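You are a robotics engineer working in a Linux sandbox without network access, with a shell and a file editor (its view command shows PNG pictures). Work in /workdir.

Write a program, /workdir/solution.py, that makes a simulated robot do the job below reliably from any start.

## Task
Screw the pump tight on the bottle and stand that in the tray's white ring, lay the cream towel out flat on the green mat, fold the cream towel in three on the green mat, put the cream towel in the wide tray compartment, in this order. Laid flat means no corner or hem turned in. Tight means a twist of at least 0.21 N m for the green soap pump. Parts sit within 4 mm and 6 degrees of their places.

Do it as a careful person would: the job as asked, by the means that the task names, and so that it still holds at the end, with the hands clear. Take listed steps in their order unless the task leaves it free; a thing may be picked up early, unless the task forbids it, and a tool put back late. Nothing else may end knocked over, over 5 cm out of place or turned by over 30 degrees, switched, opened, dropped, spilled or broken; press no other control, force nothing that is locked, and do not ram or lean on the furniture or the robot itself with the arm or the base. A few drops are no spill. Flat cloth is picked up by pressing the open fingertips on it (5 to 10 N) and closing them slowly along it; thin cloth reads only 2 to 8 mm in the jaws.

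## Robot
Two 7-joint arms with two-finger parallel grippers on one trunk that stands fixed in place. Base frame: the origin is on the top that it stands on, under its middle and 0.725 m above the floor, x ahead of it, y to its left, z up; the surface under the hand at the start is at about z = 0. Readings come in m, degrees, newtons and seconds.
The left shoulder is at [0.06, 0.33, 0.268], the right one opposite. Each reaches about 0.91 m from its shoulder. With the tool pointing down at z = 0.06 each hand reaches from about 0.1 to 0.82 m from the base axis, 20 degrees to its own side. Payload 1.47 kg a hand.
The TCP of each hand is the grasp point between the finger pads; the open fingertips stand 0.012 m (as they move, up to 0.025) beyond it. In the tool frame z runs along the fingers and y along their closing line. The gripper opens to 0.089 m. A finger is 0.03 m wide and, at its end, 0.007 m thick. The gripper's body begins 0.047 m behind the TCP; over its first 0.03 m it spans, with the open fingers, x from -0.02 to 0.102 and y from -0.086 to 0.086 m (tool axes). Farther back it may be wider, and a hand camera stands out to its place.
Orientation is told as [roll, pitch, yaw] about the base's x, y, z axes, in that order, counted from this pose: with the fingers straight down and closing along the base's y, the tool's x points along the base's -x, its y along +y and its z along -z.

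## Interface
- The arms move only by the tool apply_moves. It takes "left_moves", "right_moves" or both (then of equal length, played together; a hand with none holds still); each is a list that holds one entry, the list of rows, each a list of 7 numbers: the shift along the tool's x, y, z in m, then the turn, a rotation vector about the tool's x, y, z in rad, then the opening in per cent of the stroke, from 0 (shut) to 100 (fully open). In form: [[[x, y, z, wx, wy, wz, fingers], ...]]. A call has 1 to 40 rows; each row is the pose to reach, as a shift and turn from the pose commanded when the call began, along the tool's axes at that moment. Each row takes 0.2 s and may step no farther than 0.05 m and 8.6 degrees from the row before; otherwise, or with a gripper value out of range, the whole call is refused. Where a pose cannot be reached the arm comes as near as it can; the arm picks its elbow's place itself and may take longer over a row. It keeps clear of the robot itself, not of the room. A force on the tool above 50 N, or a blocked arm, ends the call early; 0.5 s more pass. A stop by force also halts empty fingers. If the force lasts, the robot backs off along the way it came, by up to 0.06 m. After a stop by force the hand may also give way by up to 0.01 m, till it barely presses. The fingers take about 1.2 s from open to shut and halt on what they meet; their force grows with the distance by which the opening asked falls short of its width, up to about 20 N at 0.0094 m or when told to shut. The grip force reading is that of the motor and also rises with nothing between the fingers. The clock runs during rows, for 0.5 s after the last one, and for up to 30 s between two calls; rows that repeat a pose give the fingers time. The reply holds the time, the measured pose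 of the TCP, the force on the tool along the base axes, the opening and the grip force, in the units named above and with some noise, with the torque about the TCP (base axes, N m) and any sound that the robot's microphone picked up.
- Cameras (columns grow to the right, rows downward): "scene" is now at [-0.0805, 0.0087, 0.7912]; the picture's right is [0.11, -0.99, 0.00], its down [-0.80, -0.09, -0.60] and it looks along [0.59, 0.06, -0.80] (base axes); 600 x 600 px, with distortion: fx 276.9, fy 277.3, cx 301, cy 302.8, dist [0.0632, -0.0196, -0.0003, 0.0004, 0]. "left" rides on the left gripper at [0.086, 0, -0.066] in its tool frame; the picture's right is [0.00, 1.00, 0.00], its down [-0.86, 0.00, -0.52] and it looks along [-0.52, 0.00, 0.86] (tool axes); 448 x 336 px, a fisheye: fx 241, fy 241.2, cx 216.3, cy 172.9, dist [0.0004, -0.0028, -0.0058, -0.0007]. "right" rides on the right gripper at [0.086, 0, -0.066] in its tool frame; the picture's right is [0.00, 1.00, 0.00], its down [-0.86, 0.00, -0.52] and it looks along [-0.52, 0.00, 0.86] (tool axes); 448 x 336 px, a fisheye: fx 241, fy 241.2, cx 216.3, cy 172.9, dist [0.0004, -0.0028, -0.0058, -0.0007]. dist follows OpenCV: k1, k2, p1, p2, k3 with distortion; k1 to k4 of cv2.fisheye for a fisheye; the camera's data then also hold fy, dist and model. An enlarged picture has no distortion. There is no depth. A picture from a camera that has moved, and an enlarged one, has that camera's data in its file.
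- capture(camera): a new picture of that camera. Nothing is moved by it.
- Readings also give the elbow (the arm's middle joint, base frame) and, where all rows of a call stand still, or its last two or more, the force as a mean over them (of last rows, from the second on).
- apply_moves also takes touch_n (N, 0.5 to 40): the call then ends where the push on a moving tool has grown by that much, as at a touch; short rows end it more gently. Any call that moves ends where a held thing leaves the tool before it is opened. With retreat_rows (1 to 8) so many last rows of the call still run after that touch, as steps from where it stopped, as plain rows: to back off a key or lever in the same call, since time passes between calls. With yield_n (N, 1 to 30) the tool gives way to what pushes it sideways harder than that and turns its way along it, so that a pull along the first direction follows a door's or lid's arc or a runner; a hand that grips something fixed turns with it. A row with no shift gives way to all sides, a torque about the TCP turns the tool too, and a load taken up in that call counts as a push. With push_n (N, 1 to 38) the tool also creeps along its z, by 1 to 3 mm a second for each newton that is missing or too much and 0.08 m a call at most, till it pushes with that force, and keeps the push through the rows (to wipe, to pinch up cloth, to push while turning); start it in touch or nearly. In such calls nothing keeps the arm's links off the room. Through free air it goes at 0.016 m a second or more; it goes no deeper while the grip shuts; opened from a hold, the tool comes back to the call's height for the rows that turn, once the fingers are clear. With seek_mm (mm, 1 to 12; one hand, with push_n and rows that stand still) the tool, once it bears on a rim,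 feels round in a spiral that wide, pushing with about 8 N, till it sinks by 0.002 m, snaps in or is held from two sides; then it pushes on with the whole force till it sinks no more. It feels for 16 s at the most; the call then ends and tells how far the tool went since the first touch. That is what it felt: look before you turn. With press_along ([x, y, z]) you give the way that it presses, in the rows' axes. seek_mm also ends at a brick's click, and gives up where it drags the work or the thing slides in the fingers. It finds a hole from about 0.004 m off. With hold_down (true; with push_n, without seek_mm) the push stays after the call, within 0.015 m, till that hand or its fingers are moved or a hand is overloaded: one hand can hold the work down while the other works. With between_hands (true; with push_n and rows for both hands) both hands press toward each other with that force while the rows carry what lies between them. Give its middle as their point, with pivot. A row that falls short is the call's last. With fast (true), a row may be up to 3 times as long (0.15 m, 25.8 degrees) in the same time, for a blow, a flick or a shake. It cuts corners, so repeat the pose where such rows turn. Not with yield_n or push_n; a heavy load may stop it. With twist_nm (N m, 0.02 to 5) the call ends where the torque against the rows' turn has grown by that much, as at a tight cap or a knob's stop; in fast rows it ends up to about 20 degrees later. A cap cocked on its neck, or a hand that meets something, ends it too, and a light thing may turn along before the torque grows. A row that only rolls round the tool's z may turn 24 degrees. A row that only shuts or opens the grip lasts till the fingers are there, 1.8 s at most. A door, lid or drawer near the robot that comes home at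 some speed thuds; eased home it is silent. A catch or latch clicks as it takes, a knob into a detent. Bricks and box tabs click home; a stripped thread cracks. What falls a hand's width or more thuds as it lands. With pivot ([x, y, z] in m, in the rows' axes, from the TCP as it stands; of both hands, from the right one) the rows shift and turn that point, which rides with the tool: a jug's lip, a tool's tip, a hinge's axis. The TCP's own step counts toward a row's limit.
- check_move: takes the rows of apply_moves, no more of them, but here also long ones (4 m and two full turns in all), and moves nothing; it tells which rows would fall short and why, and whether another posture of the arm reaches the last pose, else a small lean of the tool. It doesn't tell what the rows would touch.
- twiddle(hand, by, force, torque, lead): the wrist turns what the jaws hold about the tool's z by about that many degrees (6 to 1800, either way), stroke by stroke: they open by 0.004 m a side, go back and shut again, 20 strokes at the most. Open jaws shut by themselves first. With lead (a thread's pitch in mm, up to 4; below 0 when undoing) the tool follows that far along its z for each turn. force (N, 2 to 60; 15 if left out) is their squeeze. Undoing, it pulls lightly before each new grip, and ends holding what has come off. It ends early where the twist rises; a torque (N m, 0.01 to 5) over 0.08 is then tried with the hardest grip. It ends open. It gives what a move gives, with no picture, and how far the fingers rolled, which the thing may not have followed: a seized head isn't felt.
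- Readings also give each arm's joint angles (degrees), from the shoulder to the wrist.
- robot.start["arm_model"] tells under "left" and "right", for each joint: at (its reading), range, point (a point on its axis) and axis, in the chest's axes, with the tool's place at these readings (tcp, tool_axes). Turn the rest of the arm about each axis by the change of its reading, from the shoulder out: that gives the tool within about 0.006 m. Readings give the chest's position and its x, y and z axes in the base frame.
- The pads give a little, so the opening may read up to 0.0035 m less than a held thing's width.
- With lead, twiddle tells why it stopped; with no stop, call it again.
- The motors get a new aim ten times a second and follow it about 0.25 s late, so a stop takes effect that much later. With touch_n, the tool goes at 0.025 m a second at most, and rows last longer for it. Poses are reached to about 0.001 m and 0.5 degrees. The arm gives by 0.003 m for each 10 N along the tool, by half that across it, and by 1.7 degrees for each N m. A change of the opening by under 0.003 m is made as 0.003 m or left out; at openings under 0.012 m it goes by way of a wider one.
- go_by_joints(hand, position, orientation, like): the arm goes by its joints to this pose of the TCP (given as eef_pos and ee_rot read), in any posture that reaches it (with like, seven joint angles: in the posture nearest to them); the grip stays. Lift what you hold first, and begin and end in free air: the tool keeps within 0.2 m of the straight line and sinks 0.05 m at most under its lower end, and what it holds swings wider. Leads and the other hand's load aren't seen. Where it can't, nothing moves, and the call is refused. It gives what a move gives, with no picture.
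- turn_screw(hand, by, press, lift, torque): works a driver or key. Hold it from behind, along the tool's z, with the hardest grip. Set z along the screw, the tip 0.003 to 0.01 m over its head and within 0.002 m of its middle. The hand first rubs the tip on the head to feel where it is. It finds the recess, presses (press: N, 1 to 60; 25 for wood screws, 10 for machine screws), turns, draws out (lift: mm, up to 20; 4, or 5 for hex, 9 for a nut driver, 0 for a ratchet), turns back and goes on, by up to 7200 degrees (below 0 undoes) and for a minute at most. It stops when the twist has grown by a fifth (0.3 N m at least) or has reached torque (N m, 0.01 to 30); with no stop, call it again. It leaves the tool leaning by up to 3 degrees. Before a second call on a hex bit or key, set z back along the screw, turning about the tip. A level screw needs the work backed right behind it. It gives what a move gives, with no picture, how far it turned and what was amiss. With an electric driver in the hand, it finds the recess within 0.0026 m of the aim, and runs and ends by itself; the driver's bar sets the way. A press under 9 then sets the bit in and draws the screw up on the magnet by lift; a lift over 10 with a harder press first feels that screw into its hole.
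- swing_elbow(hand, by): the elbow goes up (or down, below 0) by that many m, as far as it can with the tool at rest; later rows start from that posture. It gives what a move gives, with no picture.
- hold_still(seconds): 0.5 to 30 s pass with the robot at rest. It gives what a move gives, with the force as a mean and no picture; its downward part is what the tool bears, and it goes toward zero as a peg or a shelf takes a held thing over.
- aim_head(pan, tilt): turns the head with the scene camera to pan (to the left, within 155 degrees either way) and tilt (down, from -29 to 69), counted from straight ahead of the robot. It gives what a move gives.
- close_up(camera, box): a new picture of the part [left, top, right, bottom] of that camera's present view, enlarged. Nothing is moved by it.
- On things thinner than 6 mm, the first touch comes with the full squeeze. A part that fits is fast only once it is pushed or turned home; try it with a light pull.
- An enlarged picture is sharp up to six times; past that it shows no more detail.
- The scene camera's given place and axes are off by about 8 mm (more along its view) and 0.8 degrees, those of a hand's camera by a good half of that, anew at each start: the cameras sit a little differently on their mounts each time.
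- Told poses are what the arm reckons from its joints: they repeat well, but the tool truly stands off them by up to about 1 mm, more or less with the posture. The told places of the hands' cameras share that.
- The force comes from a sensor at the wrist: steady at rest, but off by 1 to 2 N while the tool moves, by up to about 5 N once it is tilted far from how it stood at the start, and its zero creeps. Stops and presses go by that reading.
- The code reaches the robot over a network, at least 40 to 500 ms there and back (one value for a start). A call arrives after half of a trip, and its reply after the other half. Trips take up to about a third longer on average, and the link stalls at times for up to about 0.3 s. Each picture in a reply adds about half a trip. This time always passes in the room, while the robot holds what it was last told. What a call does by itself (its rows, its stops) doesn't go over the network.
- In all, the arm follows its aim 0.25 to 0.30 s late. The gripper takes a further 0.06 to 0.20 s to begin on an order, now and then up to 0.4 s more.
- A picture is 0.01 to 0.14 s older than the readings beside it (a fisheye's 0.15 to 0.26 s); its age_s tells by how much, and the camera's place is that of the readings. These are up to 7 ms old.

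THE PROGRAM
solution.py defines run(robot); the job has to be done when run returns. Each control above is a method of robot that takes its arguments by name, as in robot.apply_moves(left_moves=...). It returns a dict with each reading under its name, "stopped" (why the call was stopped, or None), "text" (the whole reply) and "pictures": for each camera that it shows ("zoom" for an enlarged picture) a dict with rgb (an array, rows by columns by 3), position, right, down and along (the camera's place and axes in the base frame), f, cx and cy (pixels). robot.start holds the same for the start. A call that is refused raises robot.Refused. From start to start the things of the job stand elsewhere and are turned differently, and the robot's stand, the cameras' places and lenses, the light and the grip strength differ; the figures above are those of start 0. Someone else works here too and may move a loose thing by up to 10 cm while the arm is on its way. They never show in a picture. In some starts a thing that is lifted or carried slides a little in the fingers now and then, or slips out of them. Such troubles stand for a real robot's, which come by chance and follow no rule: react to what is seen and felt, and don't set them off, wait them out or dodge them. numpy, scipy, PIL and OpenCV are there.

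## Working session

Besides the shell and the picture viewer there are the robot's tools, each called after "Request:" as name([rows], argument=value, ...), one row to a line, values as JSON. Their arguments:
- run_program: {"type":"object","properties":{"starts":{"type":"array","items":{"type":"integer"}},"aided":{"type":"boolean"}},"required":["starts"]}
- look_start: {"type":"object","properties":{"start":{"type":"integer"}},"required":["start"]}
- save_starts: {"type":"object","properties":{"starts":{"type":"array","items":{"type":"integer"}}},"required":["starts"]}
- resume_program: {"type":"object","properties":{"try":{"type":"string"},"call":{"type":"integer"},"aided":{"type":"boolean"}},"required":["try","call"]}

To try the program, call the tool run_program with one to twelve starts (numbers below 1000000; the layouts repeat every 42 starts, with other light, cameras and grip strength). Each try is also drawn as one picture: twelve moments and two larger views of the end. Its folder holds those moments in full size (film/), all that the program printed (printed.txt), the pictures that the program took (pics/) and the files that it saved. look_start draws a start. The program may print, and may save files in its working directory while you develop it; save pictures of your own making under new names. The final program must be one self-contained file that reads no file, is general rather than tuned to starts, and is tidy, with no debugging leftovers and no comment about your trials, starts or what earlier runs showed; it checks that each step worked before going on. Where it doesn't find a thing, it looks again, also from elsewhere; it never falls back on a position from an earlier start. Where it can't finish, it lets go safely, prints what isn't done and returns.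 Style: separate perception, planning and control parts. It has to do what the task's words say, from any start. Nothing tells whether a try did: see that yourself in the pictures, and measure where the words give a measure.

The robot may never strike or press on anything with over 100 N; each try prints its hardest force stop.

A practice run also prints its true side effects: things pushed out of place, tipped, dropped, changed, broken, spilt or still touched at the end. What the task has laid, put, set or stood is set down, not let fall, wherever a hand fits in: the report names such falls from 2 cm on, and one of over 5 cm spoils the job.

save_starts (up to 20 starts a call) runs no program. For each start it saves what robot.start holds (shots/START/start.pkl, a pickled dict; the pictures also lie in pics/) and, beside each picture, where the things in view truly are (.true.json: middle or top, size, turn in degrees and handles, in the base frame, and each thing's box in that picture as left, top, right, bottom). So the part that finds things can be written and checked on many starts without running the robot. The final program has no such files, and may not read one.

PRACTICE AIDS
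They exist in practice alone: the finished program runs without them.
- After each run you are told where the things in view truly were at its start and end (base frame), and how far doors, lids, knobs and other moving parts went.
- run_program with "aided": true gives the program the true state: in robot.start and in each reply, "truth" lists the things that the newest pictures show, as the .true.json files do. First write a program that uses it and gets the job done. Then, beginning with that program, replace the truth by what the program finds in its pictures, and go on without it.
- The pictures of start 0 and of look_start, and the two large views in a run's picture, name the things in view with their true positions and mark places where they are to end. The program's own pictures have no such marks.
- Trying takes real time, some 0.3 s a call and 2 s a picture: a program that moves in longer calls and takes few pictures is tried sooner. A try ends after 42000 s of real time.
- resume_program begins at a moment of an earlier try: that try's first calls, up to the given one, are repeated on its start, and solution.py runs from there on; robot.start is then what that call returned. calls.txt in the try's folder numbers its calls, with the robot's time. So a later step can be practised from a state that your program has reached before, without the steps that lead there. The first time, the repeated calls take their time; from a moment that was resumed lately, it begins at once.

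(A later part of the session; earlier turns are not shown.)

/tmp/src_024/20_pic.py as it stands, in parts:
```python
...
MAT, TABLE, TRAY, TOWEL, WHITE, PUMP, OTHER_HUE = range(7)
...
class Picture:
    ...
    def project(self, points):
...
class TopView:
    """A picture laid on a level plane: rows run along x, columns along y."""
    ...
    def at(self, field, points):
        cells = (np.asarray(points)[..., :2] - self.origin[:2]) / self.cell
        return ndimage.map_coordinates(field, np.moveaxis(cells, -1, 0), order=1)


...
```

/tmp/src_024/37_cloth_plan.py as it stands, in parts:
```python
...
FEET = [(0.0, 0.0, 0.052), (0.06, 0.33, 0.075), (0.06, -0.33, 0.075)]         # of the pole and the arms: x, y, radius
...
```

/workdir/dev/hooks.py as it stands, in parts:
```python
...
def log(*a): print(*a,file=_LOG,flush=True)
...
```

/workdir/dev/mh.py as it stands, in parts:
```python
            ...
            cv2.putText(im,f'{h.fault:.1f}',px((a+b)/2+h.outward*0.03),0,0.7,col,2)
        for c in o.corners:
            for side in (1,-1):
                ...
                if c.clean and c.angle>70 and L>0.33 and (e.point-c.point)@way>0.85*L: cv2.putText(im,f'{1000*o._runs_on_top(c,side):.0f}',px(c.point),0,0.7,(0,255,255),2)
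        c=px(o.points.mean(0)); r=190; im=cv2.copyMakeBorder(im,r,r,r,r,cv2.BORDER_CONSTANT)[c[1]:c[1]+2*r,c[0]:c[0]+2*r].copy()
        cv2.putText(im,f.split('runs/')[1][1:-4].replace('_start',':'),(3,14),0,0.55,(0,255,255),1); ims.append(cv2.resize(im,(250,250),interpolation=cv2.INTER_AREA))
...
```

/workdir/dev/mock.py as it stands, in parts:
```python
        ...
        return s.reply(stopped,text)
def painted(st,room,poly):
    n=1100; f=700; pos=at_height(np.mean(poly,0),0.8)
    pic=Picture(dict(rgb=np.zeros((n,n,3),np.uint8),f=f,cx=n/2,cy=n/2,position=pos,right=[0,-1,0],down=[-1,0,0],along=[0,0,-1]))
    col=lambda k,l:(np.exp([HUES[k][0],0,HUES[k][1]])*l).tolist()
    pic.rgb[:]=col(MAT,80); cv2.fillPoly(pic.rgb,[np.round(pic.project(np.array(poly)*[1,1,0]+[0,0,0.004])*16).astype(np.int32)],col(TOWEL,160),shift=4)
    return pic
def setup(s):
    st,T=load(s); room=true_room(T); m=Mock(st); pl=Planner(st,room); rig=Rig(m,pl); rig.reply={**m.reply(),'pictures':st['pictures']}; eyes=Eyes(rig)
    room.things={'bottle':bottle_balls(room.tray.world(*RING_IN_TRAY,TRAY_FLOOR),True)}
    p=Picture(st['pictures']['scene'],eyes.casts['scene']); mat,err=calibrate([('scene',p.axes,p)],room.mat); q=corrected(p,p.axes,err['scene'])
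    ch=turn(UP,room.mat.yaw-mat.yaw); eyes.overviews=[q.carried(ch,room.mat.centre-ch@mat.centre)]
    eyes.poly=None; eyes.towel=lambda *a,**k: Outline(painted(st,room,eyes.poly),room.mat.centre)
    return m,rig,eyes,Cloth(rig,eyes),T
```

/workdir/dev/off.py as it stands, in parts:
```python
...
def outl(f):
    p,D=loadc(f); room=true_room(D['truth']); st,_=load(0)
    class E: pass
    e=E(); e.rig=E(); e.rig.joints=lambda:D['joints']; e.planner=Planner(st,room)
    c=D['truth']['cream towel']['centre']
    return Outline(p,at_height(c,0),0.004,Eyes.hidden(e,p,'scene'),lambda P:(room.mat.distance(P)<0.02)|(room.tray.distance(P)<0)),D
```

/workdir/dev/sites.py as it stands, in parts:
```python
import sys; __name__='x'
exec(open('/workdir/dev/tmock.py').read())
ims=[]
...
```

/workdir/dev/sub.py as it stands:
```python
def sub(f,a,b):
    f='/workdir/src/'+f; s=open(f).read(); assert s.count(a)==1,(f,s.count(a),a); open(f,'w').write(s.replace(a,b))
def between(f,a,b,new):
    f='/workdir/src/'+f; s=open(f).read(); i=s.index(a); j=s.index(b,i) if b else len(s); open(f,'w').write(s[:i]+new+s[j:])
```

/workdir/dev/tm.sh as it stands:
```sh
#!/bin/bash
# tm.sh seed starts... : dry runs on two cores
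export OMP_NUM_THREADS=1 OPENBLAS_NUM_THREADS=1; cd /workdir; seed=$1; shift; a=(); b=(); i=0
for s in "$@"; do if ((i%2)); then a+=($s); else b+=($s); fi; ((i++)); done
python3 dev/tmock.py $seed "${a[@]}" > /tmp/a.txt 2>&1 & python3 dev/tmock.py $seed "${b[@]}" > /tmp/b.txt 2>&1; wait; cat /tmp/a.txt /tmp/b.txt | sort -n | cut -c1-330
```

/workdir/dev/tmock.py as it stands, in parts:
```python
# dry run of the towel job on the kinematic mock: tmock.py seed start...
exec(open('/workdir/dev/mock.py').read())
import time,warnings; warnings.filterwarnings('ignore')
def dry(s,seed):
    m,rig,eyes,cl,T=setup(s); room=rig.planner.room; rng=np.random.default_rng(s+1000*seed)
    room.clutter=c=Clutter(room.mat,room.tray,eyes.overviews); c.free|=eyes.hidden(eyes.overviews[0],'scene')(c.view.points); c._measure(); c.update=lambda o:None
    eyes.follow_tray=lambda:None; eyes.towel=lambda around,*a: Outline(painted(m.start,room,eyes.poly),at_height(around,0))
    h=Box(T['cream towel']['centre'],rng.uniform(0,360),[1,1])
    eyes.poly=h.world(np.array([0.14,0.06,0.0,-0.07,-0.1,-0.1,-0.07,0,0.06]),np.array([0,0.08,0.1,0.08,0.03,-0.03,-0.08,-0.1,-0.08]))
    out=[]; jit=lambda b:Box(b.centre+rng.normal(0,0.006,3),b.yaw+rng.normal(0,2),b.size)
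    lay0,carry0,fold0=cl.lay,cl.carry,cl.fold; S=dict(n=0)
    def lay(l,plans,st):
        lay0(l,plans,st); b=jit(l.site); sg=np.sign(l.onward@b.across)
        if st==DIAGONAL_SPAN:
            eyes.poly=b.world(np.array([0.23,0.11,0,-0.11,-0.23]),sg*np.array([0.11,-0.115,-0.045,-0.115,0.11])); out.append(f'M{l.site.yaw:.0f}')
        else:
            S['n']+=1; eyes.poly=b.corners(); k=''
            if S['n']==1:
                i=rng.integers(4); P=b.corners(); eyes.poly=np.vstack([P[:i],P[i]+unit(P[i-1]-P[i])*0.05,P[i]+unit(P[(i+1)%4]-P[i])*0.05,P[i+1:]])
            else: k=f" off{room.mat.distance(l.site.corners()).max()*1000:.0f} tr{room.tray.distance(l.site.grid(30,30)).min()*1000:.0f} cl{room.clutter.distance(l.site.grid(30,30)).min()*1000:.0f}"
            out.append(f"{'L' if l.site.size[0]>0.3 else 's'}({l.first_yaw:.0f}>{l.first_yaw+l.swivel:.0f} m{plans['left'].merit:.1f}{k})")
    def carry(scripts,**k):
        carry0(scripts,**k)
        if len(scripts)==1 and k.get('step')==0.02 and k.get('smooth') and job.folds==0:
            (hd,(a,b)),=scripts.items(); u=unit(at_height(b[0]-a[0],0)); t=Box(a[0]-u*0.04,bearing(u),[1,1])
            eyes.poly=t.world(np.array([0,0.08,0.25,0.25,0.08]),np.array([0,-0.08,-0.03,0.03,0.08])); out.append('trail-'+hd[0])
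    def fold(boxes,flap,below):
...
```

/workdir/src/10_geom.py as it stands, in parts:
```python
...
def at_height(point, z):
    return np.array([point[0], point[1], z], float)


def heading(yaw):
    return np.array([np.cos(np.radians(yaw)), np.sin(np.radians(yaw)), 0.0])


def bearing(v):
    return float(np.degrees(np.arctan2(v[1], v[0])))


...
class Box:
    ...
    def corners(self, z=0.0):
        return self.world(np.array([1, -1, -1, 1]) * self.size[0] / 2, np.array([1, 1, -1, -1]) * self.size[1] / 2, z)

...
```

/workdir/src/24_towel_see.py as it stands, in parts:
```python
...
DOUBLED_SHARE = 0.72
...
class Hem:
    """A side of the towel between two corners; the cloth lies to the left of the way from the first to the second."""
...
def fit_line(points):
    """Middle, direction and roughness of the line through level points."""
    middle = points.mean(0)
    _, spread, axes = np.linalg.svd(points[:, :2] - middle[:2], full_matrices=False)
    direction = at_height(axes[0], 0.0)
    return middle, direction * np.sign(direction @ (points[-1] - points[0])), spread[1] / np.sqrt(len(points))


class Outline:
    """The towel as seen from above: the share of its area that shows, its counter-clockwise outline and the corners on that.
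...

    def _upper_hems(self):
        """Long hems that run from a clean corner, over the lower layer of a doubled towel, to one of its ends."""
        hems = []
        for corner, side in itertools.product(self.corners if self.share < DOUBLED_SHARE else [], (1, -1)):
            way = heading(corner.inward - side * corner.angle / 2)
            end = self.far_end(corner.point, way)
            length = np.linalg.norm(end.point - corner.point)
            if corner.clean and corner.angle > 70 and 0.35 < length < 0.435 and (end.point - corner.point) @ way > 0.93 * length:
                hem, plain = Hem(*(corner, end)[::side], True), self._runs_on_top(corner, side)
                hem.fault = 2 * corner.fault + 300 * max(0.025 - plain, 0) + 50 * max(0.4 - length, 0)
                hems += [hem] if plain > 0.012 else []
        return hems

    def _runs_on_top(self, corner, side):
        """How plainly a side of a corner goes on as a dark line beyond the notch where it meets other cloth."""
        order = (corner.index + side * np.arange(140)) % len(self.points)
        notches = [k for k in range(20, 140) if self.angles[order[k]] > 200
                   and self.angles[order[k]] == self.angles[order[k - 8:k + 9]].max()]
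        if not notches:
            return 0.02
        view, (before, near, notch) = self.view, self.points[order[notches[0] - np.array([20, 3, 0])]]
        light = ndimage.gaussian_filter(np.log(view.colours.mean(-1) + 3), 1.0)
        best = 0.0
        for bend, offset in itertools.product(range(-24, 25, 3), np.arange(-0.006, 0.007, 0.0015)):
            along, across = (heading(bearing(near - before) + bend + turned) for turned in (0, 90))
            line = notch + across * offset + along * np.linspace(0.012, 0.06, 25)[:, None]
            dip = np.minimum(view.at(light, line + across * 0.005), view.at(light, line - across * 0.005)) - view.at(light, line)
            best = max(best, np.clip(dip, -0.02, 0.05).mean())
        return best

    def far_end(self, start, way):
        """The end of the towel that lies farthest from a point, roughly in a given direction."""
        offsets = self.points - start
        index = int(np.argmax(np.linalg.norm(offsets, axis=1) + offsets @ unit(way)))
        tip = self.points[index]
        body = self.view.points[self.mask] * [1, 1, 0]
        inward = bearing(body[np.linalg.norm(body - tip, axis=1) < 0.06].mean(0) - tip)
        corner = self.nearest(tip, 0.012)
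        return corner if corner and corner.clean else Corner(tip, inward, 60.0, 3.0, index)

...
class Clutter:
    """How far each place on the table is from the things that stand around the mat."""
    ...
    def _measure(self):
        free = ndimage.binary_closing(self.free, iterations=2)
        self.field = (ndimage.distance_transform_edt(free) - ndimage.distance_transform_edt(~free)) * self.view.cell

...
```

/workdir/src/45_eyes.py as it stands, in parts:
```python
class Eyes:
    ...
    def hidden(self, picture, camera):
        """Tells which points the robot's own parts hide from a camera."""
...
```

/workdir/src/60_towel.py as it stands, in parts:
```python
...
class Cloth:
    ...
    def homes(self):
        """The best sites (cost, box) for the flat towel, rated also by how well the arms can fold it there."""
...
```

View /tmp/a.png

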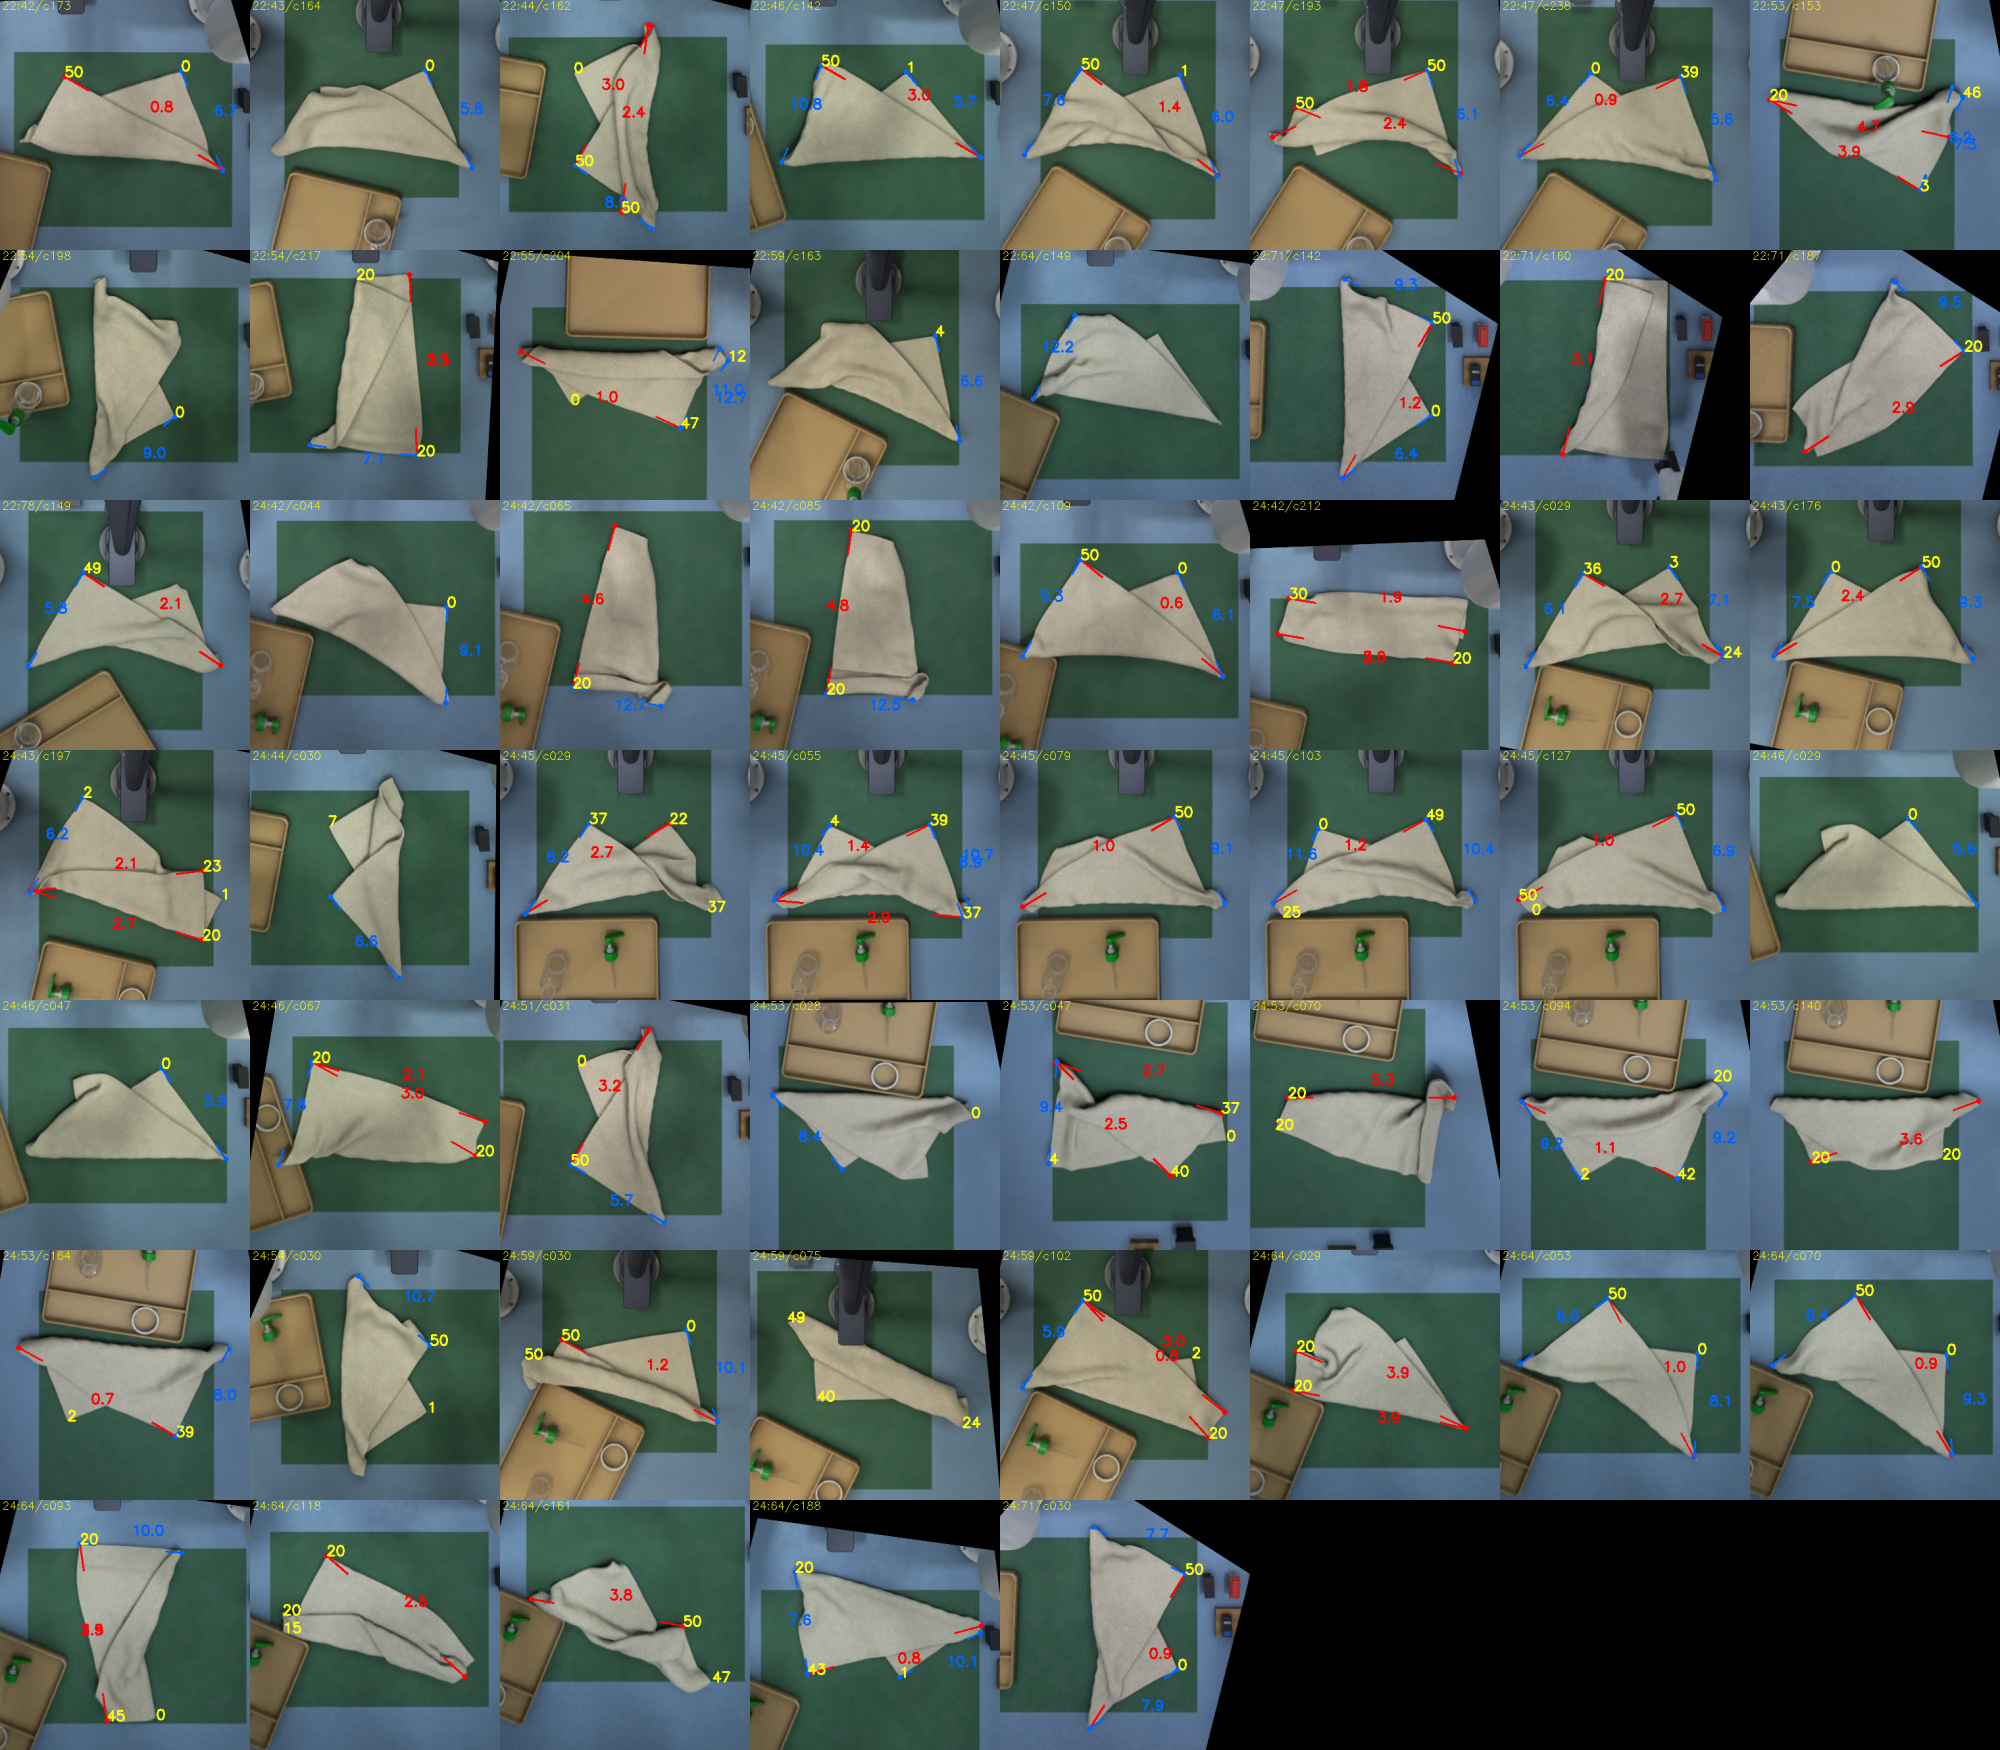

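```bash
cd /workdir; cat > /tmp/ed.py <<'E'
exec(open('/workdir/dev/sub.py').read())
between('24_towel_see.py','    def _upper_hems(','    def far_end(','''    def _upper_hems(self):
        """Long hems that run from a clean corner, over the lower layer of a doubled towel, to one of its ends."""
        hems = []
        for corner, side in itertools.product(self.corners if self.share < DOUBLED_SHARE else [], (1, -1)):
            way = heading(corner.inward - side * corner.angle / 2)
            end = self.far_end(corner.point, way)
            length = np.linalg.norm(end.point - corner.point)
            if not (corner.clean and corner.angle > 70 and 0.34 < length < 0.435 and (end.point - corner.point) @ way > 0.9 * length):
                continue
            long, short = ((corner.index + sense * np.arange(150)) % len(self.points) for sense in (side, -side))
            notches = [k for k in range(10, 140) if self.angles[long[k]] >= max(200, self.angles[long[k - 8:k + 9]].max())]
            open_part = self.points[long[:min(notches, default=140)]]
            if len(open_part) < 30 or max(fit_line(open_part)[2] / len(open_part), fit_line(self.points[short[:35]])[2] / 35) > 5e-5:
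                continue
            if not notches or self._runs_on(open_part) > 0.027:
                hem = Hem(*(corner, end)[::side], True)
                hem.fault = 2 * corner.fault + 2 * (not notches) + 50 * max(0.4 - length, 0)
                hems.append(hem)
        return hems

    def _runs_on(self, edge):
        """How plainly a part of the outline goes on as a dark line over the cloth that it meets."""
        view, best = self.view, 0.0
        light = ndimage.gaussian_filter(np.log(view.colours.mean(-1) + 3), 1.0)
        for bend, offset in itertools.product(range(-24, 25, 3), np.arange(-0.006, 0.007, 0.0015)):
            along, across = (heading(bearing(edge[-3] - edge[-20]) + bend + turned) for turned in (0, 90))
            line = edge[-1] + across * offset + along * np.linspace(0.014, 0.062, 25)[:, None]
            dip = np.minimum(view.at(light, line + across * 0.005), view.at(light, line - across * 0.005)) - view.at(light, line)
            best = max(best, np.clip(dip, -0.02, 0.05).mean())
        return best

''')
s=open('/workdir/dev/mh.py').read(); i=s.index("        for c in o.corners:"); j=s.index("        c=px(o.points.mean(0))"); open('/workdir/dev/mh.py','w').write(s[:i]+s[j:])
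E
python3 /tmp/ed.py; python3 dev/mh.py /tmp/a.png 024 022
```

```text
53
```

View /tmp/a.png

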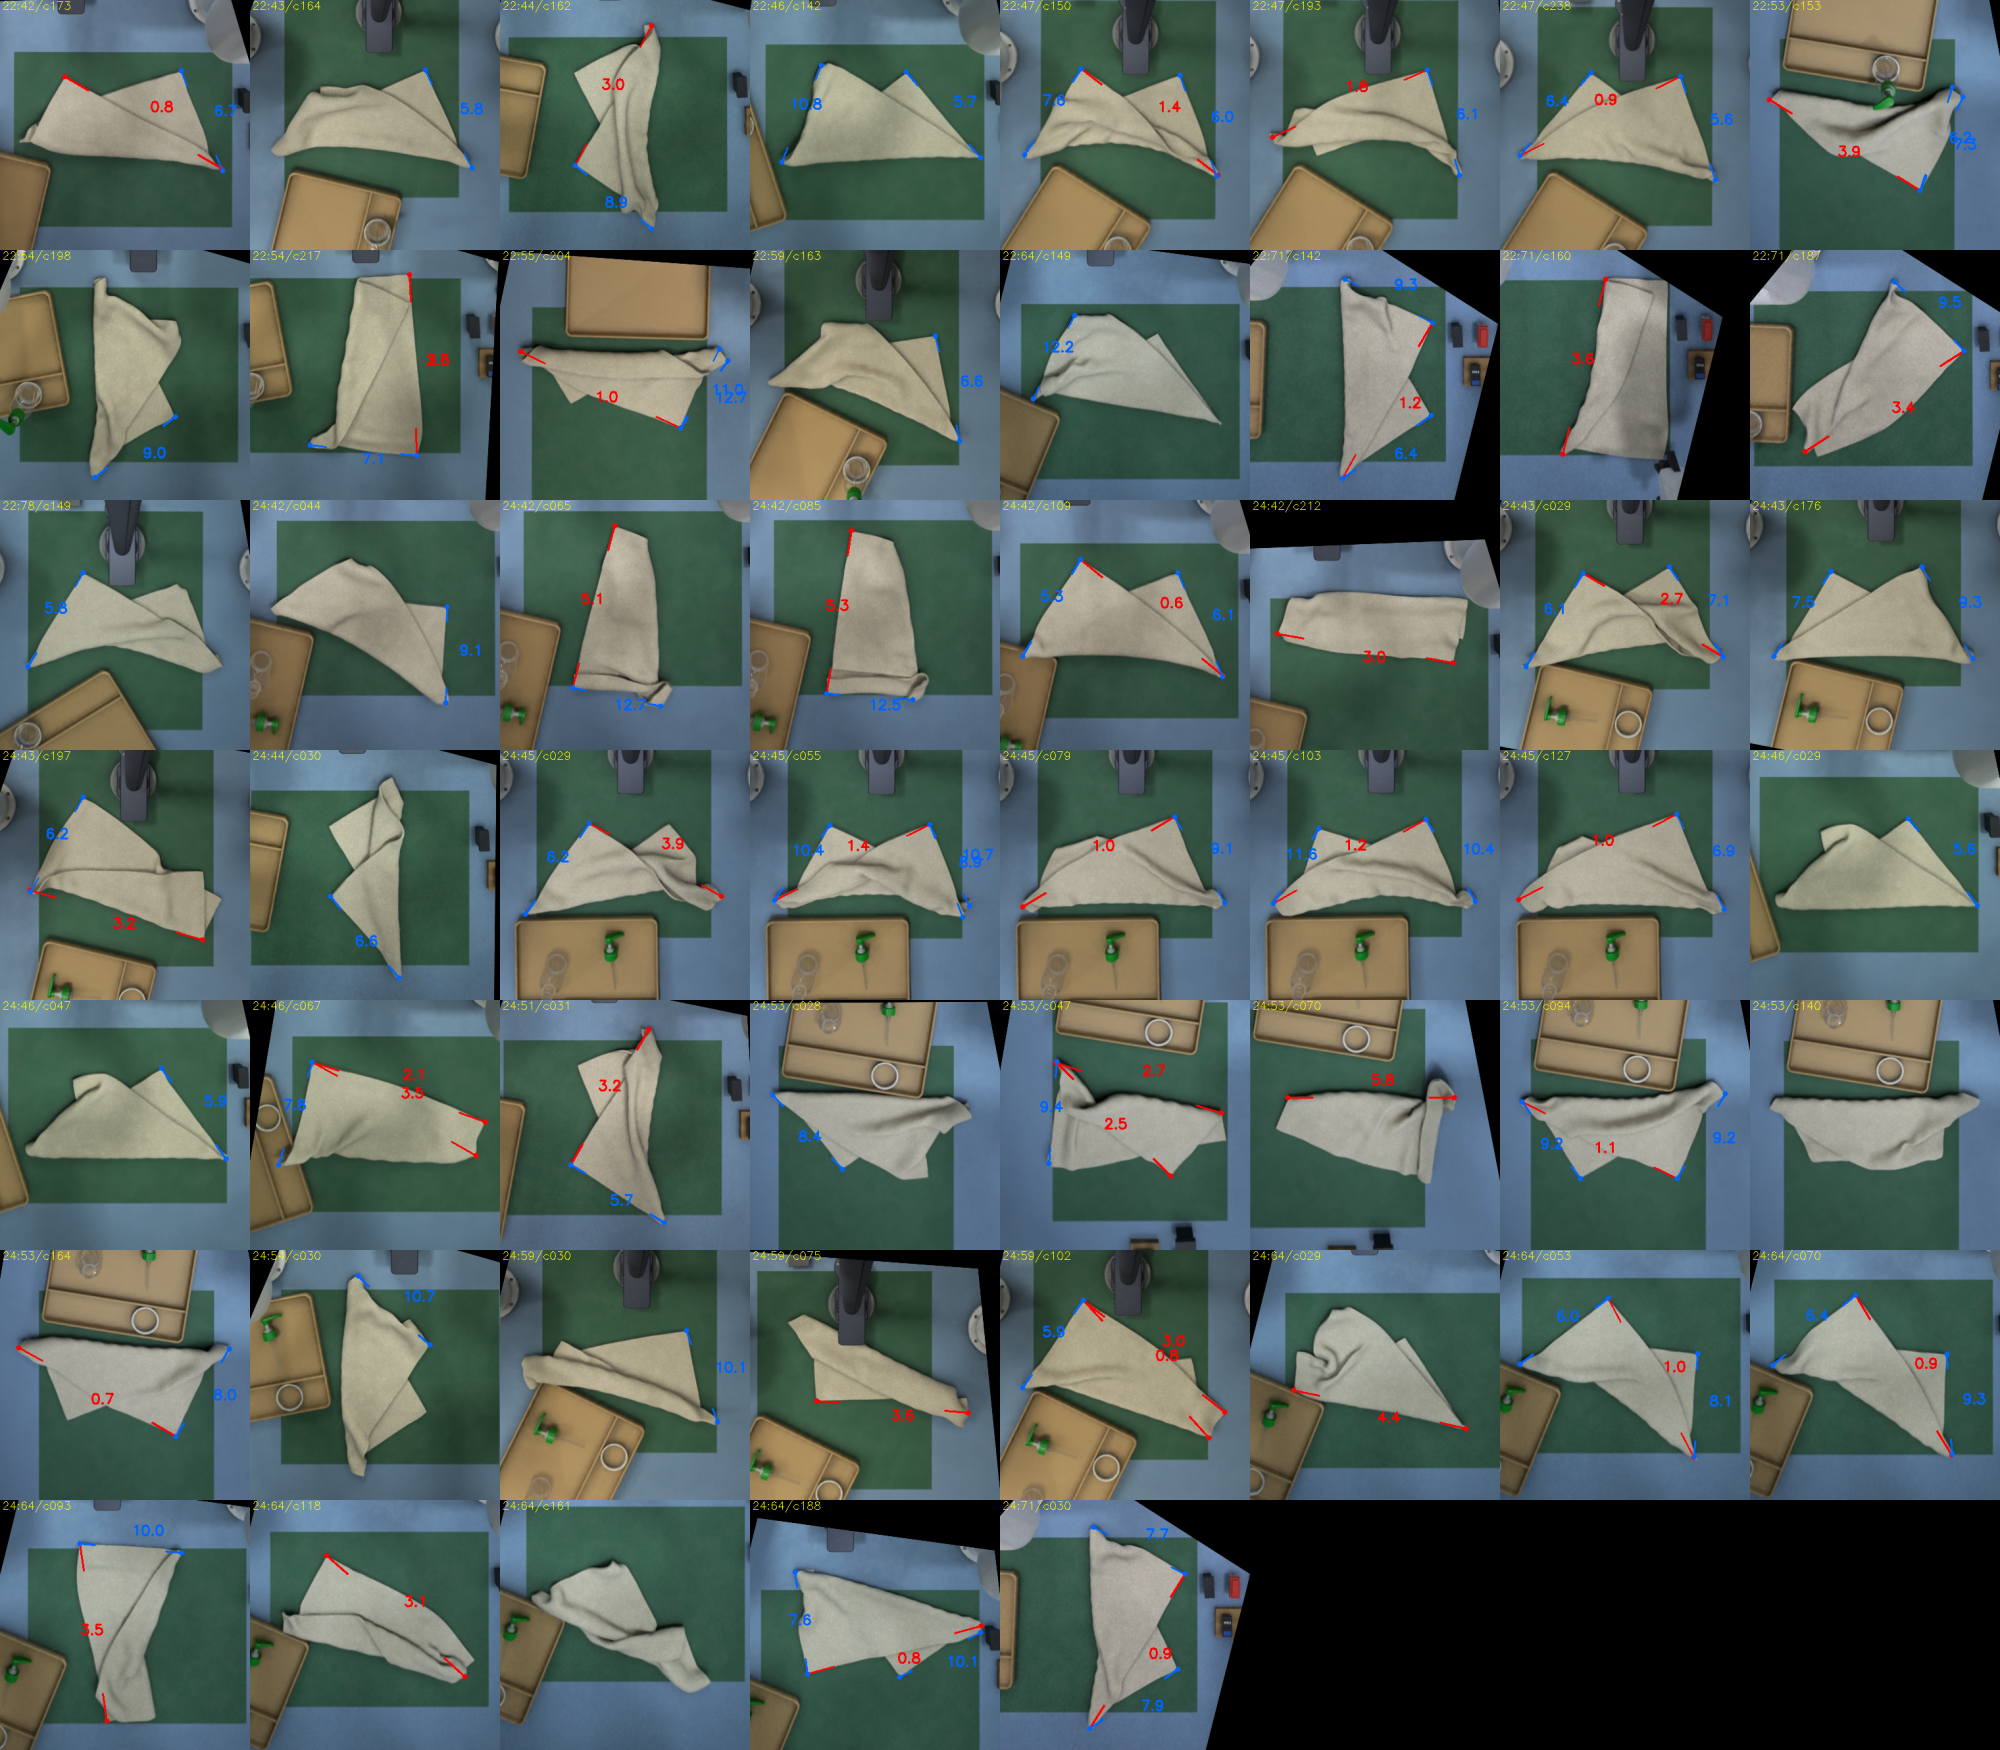

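```bash
cd /workdir; cat > /tmp/a.py <<'E'
exec(open('/workdir/dev/off.py').read())
for f in ['022_start46/c142','022_start78/c149','024_start43/c176','022_start47/c193','024_start64/c029','024_start53/c140','024_start64/c161','024_start45/c055','024_start44/c030']:
    o,D=outl(f'/workdir/runs/{f}.pkl'); self=o
    for corner, side in itertools.product(self.corners, (1, -1)):
            way = heading(corner.inward - side * corner.angle / 2)
            end = self.far_end(corner.point, way)
            length = np.linalg.norm(end.point - corner.point)
            if not (corner.clean and corner.angle > 70 and 0.3 < length < 0.435 and (end.point - corner.point) @ way > 0.85 * length): continue
            long, short = ((corner.index + sense * np.arange(150)) % len(self.points) for sense in (side, -side))
            notches = [k for k in range(10, 140) if self.angles[long[k]] >= max(200, self.angles[long[k - 8:k + 9]].max())]
            op = self.points[long[:min(notches, default=140)]]
            print(f,f'f={corner.fault:.1f} L={length:.3f} n={len(op)} long={fit_line(op)[2]/len(op)*1e5:.1f} short={fit_line(self.points[short[:35]])[2]/35*1e5:.1f} on={o._runs_on(op) if len(op)>20 else 0:.3f}')
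E
python3 /tmp/a.py
```

```text
022_start46/c142 f=1.5 L=0.418 n=77 long=4.4 short=5.0 on=0.050
022_start46/c142 f=0.5 L=0.350 n=35 long=0.9 short=1.2 on=0.002
022_start78/c149 f=0.5 L=0.377 n=22 long=1.5 short=1.0 on=0.049
024_start43/c176 f=0.5 L=0.380 n=50 long=0.5 short=1.1 on=0.000
024_start43/c176 f=1.1 L=0.395 n=63 long=3.1 short=5.8 on=0.050
022_start47/c193 f=1.2 L=0.405 n=21 long=4.8 short=2.4 on=0.050
022_start47/c193 f=0.5 L=0.385 n=136 long=2.0 short=1.4 on=0.050
024_start64/c029 f=1.2 L=0.425 n=17 long=4.1 short=2.3 on=0.000
024_start64/c029 f=1.2 L=0.402 n=140 long=2.0 short=1.5 on=0.034
024_start53/c140 f=1.0 L=0.407 n=140 long=5.4 short=2.1 on=0.002
024_start53/c140 f=1.0 L=0.409 n=140 long=6.4 short=2.4 on=0.003
024_start64/c161 f=0.7 L=0.353 n=28 long=3.1 short=1.3 on=0.050
024_start45/c055 f=0.5 L=0.367 n=57 long=0.8 short=1.1 on=0.004
024_start45/c055 f=1.4 L=0.431 n=78 long=3.7 short=20.8 on=0.036
024_start45/c055 f=0.6 L=0.395 n=67 long=1.7 short=0.8 on=0.039
024_start44/c030 f=0.5 L=0.382 n=57 long=1.1 short=1.1 on=0.007
024_start44/c030 f=0.6 L=0.302 n=40 long=1.3 short=0.8 on=0.041
```

```bash
cd /workdir; cat > /tmp/ed.py <<'E'
exec(open('/workdir/dev/sub.py').read())
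sub('24_towel_see.py','0.34 < length < 0.435','0.3 < length < 0.435')
between('24_towel_see.py','            if len(open_part) < 30','        return hems','''            bent = max(fit_line(part)[2] / len(part) for part in (open_part, self.points[short[:35]])) / 7e-5
            if (len(open_part) > 20 and bent < 1 and self._runs_on(open_part) > 0.027) if notches else (bent < 0.6 and length > 0.36):
                hem = Hem(*(corner, end)[::side], True)
                hem.fault = 2 * corner.fault + 2 * (not 30 < len(open_part) < 140) + 50 * max(0.4 - length, 0)
                hems.append(hem)
''')
s=open('/workdir/dev/mock.py').read()
s=s.replace("def painted(st,room,poly):","def painted(st,room,poly,seam=None):")
s=s.replace("    return pic\n","""    if seam is not None: cv2.line(pic.rgb,*[tuple(int(v) for v in np.round(pic.project(at_height(q,0.004))*16)) for q in seam],col(TOWEL,120),2,cv2.LINE_AA,4)
    return pic
""")
s=s.replace("eyes.poly=None; eyes.towel=lambda *a,**k: Outline(painted(st,room,eyes.poly),room.mat.centre)","eyes.poly=eyes.seam=None; eyes.towel=lambda around,*a: Outline(painted(st,room,eyes.poly,eyes.seam),at_height(around,0),0.004,lambda P:P[...,0]>9,lambda P:P[...,0]<9)")
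open('/workdir/dev/mock.py','w').write(s)
s=open('/workdir/dev/tmock.py').read()
s=s.replace("; eyes.towel=lambda around,*a: Outline(painted(m.start,room,eyes.poly),at_height(around,0))","")
s=s.replace("np.array([0.11,-0.115,-0.045,-0.115,0.11])); out","np.array([0.11,-0.10,-0.032,-0.10,0.11])); k=rng.choice([0,4]); eyes.seam=(eyes.poly[2],0.2*eyes.poly[2]+0.8*eyes.poly[k]); out")
s=s.replace("S['n']+=1; eyes.poly","eyes.seam=None; S['n']+=1; eyes.poly")
s=s.replace("out.append('trail-'","eyes.seam=None; out.append('trail-'")
open('/workdir/dev/tmock.py','w').write(s)
E
python3 /tmp/ed.py; (time dev/tm.sh 1 $(seq 0 41)) > /tmp/mock1.txt 2>&1 &
sleep 570; cat /tmp/a.txt /tmp/b.txt | sort -n | cut -c1-250
```

```text
0 t=253 cpu=6.9 trail-r M90 L(59>0 m10.4) L(183>180 m10.1 off9 tr17 cl147) fold357 fold177 stow stowed
1 t=254 cpu=4.6 trail-r M90 L(55>90 m9.1) L(92>90 m7.3 off9 tr14 cl221) fold270 fold90 stow stowed
2 t=244 cpu=8.3 trail-l M0 L(146>180 m10.3) L(179>180 m10.5 off9 tr26 cl138) fold177 fold357 stow stowed
3 t=258 cpu=6.3 trail-r M90 L(58>90 m9.0) L(84>90 m9.9 off9 tr22 cl216) fold273 fold93 stow stowed
4 t=246 cpu=9.7 trail-l M105 L(139>90 m9.4) s(178>90 m10.7 off9 tr19 cl182) fold179 fold359 stow stowed
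5 t=540 cpu=10.0 trail-l M84 L(54>84 m8.4) L(90>84 m7.4 off24 tr1 cl116) fold80 NOFOLD trail-l M84 L(116>84 m7.9 off24 tr1 cl116) fold80 NOFOLD trail-l M84 L(117>84 m8.8 off24 tr1 cl116) fold82 NOFOLD trail-l M84 L(115>84 m8.3 off24 tr1 cl116) UNFINI
6 t=250 cpu=7.8 trail-r M90 L(60>90 m10.3) L(93>90 m10.8 off-15 tr28 cl70) fold92 fold273 stow stowed
7 t=272 cpu=7.9 trail-r M90 L(59>90 m8.8) L(95>90 m9.4 off9 tr14 cl216) fold271 fold91 stow stowed
8 t=243 cpu=11.6 trail-l M0 L(143>90 m10.7) L(87>90 m9.8 off-7 tr20 cl27) fold86 fold266 stow stowed
9 t=245 cpu=11.9 trail-l M0 L(33>90 m10.1) L(83>90 m10.3 off-7 tr21 cl47) fold269 fold89 stow stowed
10 t=521 cpu=8.1 trail-l M90 L(59>90 m9.2) L(90>90 m10.1 off9 tr14 cl221) fold87 NOFOLD trail-l M90 L(60>90 m9.4 off9 tr14 cl221) fold85 NOFOLD trail-l M90 L(59>90 m8.5 off9 tr14 cl221) fold91 fold271 stow UNFINISHED
11 t=245 cpu=7.3 trail-l M90 L(125>90 m10.5) L(97>90 m10.7 off9 tr17 cl30) fold92 fold272 stow stowed
12 t=267 cpu=8.7 trail-l M0 L(143>180 m9.4) s(88>90 m8.2 off9 tr33 cl105) fold179 fold359 stow stowed
13 t=247 cpu=6.5 trail-r M90 L(59>90 m10.9) L(81>90 m11.0 off9 tr27 cl99) fold267 fold87 stow stowed
14 t=246 cpu=7.3 trail-r M84 L(116>90 m9.7) s(-2>90 m9.1 off9 tr22 cl143) fold180 fold359 stow stowed
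15 t=258 cpu=5.6 trail-l M90 L(121>90 m9.2) L(89>90 m9.8 off9 tr15 cl142) fold89 fold269 stow stowed
16 t=242 cpu=9.5 trail-r M90 L(123>90 m10.1) L(88>90 m10.7 off-25 tr27 cl41) fold91 fold271 stow stowed
17 t=260 cpu=7.5 trail-l M75 L(108>60 m4.2) s(150>150 m7.4 off64 tr-10 cl172) fold62 fold242 stow stowed
18 t=248 cpu=9.1 trail-l M60 L(91>180 m8.5) s(91>90 m8.6 off9 tr23 cl140) fold181 fold1 stow stowed
19 t=542 cpu=8.1 trail-l M60 L(27>75 m8.5) L(68>75 m8.2 off57 tr-10 cl79) fold78 NOFOLD trail-r M75 L(42>75 m6.4 off57 tr-10 cl79) fold76 NOFOLD trail-r M75 L(108>75 m6.2 off57 tr-10 cl79) fold78 NOFOLD trail-l M75 L(106>75 m6.4 off57 tr-10 cl79) UNF
20 t=250 cpu=9.6 trail-r M135 L(165>90 m9.3) L(98>90 m9.9 off9 tr12 cl31) fold94 fold274 stow stowed
21 t=244 cpu=9.3 trail-r M90 L(121>90 m10.5) L(92>0 m9.2 off9 tr27 cl150) fold178 fold358 stow stowed
22 t=249 cpu=9.3 trail-l M84 L(51>0 m10.0) s(90>90 m10.0 off9 tr17 cl141) fold179 fold359 stow stowed
23 t=249 cpu=6.0 trail-l M90 L(120>90 m9.1) L(90>90 m10.3 off9 tr20 cl216) fold89 fold269 stow stowed
24 t=250 cpu=4.0 trail-l M84 L(119>90 m7.5) L(91>90 m6.4 off15 tr10 cl201) fold92 fold272 stow stowed
25 t=248 cpu=10.7 trail-l M60 L(28>90 m10.2) L(90>60 m4.0 off16 tr18 cl45) fold56 fold236 stow stowed
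26 t=246 cpu=10.0 trail-r M84 L(117>90 m9.4) L(89>90 m9.9 off-0 tr18 cl40) fold272 fold92 stow stowed
27 t=541 cpu=11.3 trail-l M84 L(53>84 m7.8) L(88>84 m4.3 off28 tr4 cl224) fold84 NOFOLD trail-l M84 L(110>84 m7.7 off28 tr4 cl224) fold85 NOFOLD trail-l M84 L(114>84 m6.2 off28 tr4 cl224) fold85 NOFOLD trail-l M84 L(51>84 m8.3 off28 tr4 cl224) UNFINI
28 t=395 cpu=10.5 trail-l M0 L(145>180 m9.3) s(93>90 m6.1 off9 tr20 cl66) fold355 NOFOLD trail-l M0 L(36>180 m9.9 off9 tr20 cl66) fold5 fold185 stow stowed
29 t=261 cpu=7.2 trail-r M180 L(145>180 m9.5) L(0>0 m8.7 off9 tr128 cl27) fold360 fold180 stow stowed
30 t=249 cpu=10.4 trail-l M0 L(153>180 m10.3) L(180>180 m10.5 off9 tr23 cl151) fold179 fold359 stow stowed
31 t=248 cpu=8.8 trail-l M60 L(30>0 m9.8) s(90>90 m10.4 off9 tr16 cl143) fold358 fold178 stow stowed
32 t=247 cpu=11.2 trail-l M0 L(151>96 m8.8) L(94>96 m9.7 off3 tr17 cl44) fold273 fold93 stow stowed
33 t=247 cpu=10.2 trail-l M60 L(26>60 m10.8) s(154>90 m9.9 off9 tr14 cl103) fold360 fold180 stow stowed
35 t=262 cpu=5.0 trail-l M90 L(123>90 m9.6) L(92>90 m10.3 off9 tr13 cl221) fold89 fold269 stow stowed
37 t=249 cpu=9.9 trail-l M0 L(150>180 m10.4) s(89>90 m9.8 off9 tr23 cl140) fold180 fold359 stow stowed
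```

```bash
cd /workdir; sleep 45; tail -12 /tmp/mock1.txt | cut -c1-250; cat > dev/homes.py <<'E'
# homes.py starts... : draws homes and tells why folds fail
exec(open('/workdir/dev/mock.py').read())
import warnings; warnings.filterwarnings('ignore')
ims=[]
for s in map(int,sys.argv[1:]):
    m,rig,eyes,cl,T=setup(s); room=rig.planner.room
    room.clutter=c=Clutter(room.mat,room.tray,eyes.overviews); c.free|=eyes.hidden(eyes.overviews[0],'scene')(c.view.points); c._measure()
    v=TopView(eyes.overviews[0],room.mat.centre+[0.08,0,0],0.4,0.0016); im=np.clip(v.colours*1.3,0,255).astype(np.uint8)[:,:,::-1].copy()
    px=lambda P:tuple(int(round(x)) for x in((np.asarray(P)[:2]-v.origin[:2])/v.cell)[::-1])
    def poly(b,col): cv2.polylines(im,[np.array([px(p) for p in b.corners()])],True,col,1)
    poly(room.mat,(0,255,0)); poly(room.tray,(0,160,255)); cv2.circle(im,px(room.things['bottle'][0]),17,(255,255,0),1)
    for x,y,r in FEET: cv2.circle(im,px([x,y]),int(r/v.cell),(0,0,255),1)
    H=sorted(cl.homes(),key=lambda h:h[0]); print(s,[(round(c,1),b.centre[:2].round(3),round(b.yaw)) for c,b in H])
    for k,(c,b) in enumerate(H[:2]): poly(b,[(255,255,255),(150,150,150)][k])
    im=im[::-1,::-1].copy(); cv2.putText(im,str(s),(5,25),0,0.8,(0,255,255),2); ims.append(im)
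ims+=[np.zeros_like(ims[0])]*(-len(ims)%4)
cv2.imwrite('/tmp/a.png',np.vstack([np.hstack(ims[i:i+4]) for i in range(0,len(ims),4)]))
E
python3 dev/homes.py 5 10 17 19 27 28 36 41
```

```text
5 [(np.float64(0.0), array([ 0.183, -0.012]), 84)]
10 [(np.float64(0.0), array([ 0.196, -0.015]), 90)]
17 [(np.float64(0.0), array([0.217, 0.004]), 60), (np.float64(3.9), array([ 0.183, -0.009]), 75)]
19 [(np.float64(0.0), array([0.177, 0.007]), 75), (np.float64(0.9), array([0.214, 0.01 ]), 60)]
27 [(np.float64(0.0), array([ 0.18 , -0.021]), 84)]
28 [(np.float64(0.0), array([0.335, 0.036]), 0)]
36 [(np.float64(0.0), array([ 0.171, -0.012]), 84)]
41 [(np.float64(0.0), array([ 0.192, -0.015]), 90)]
```

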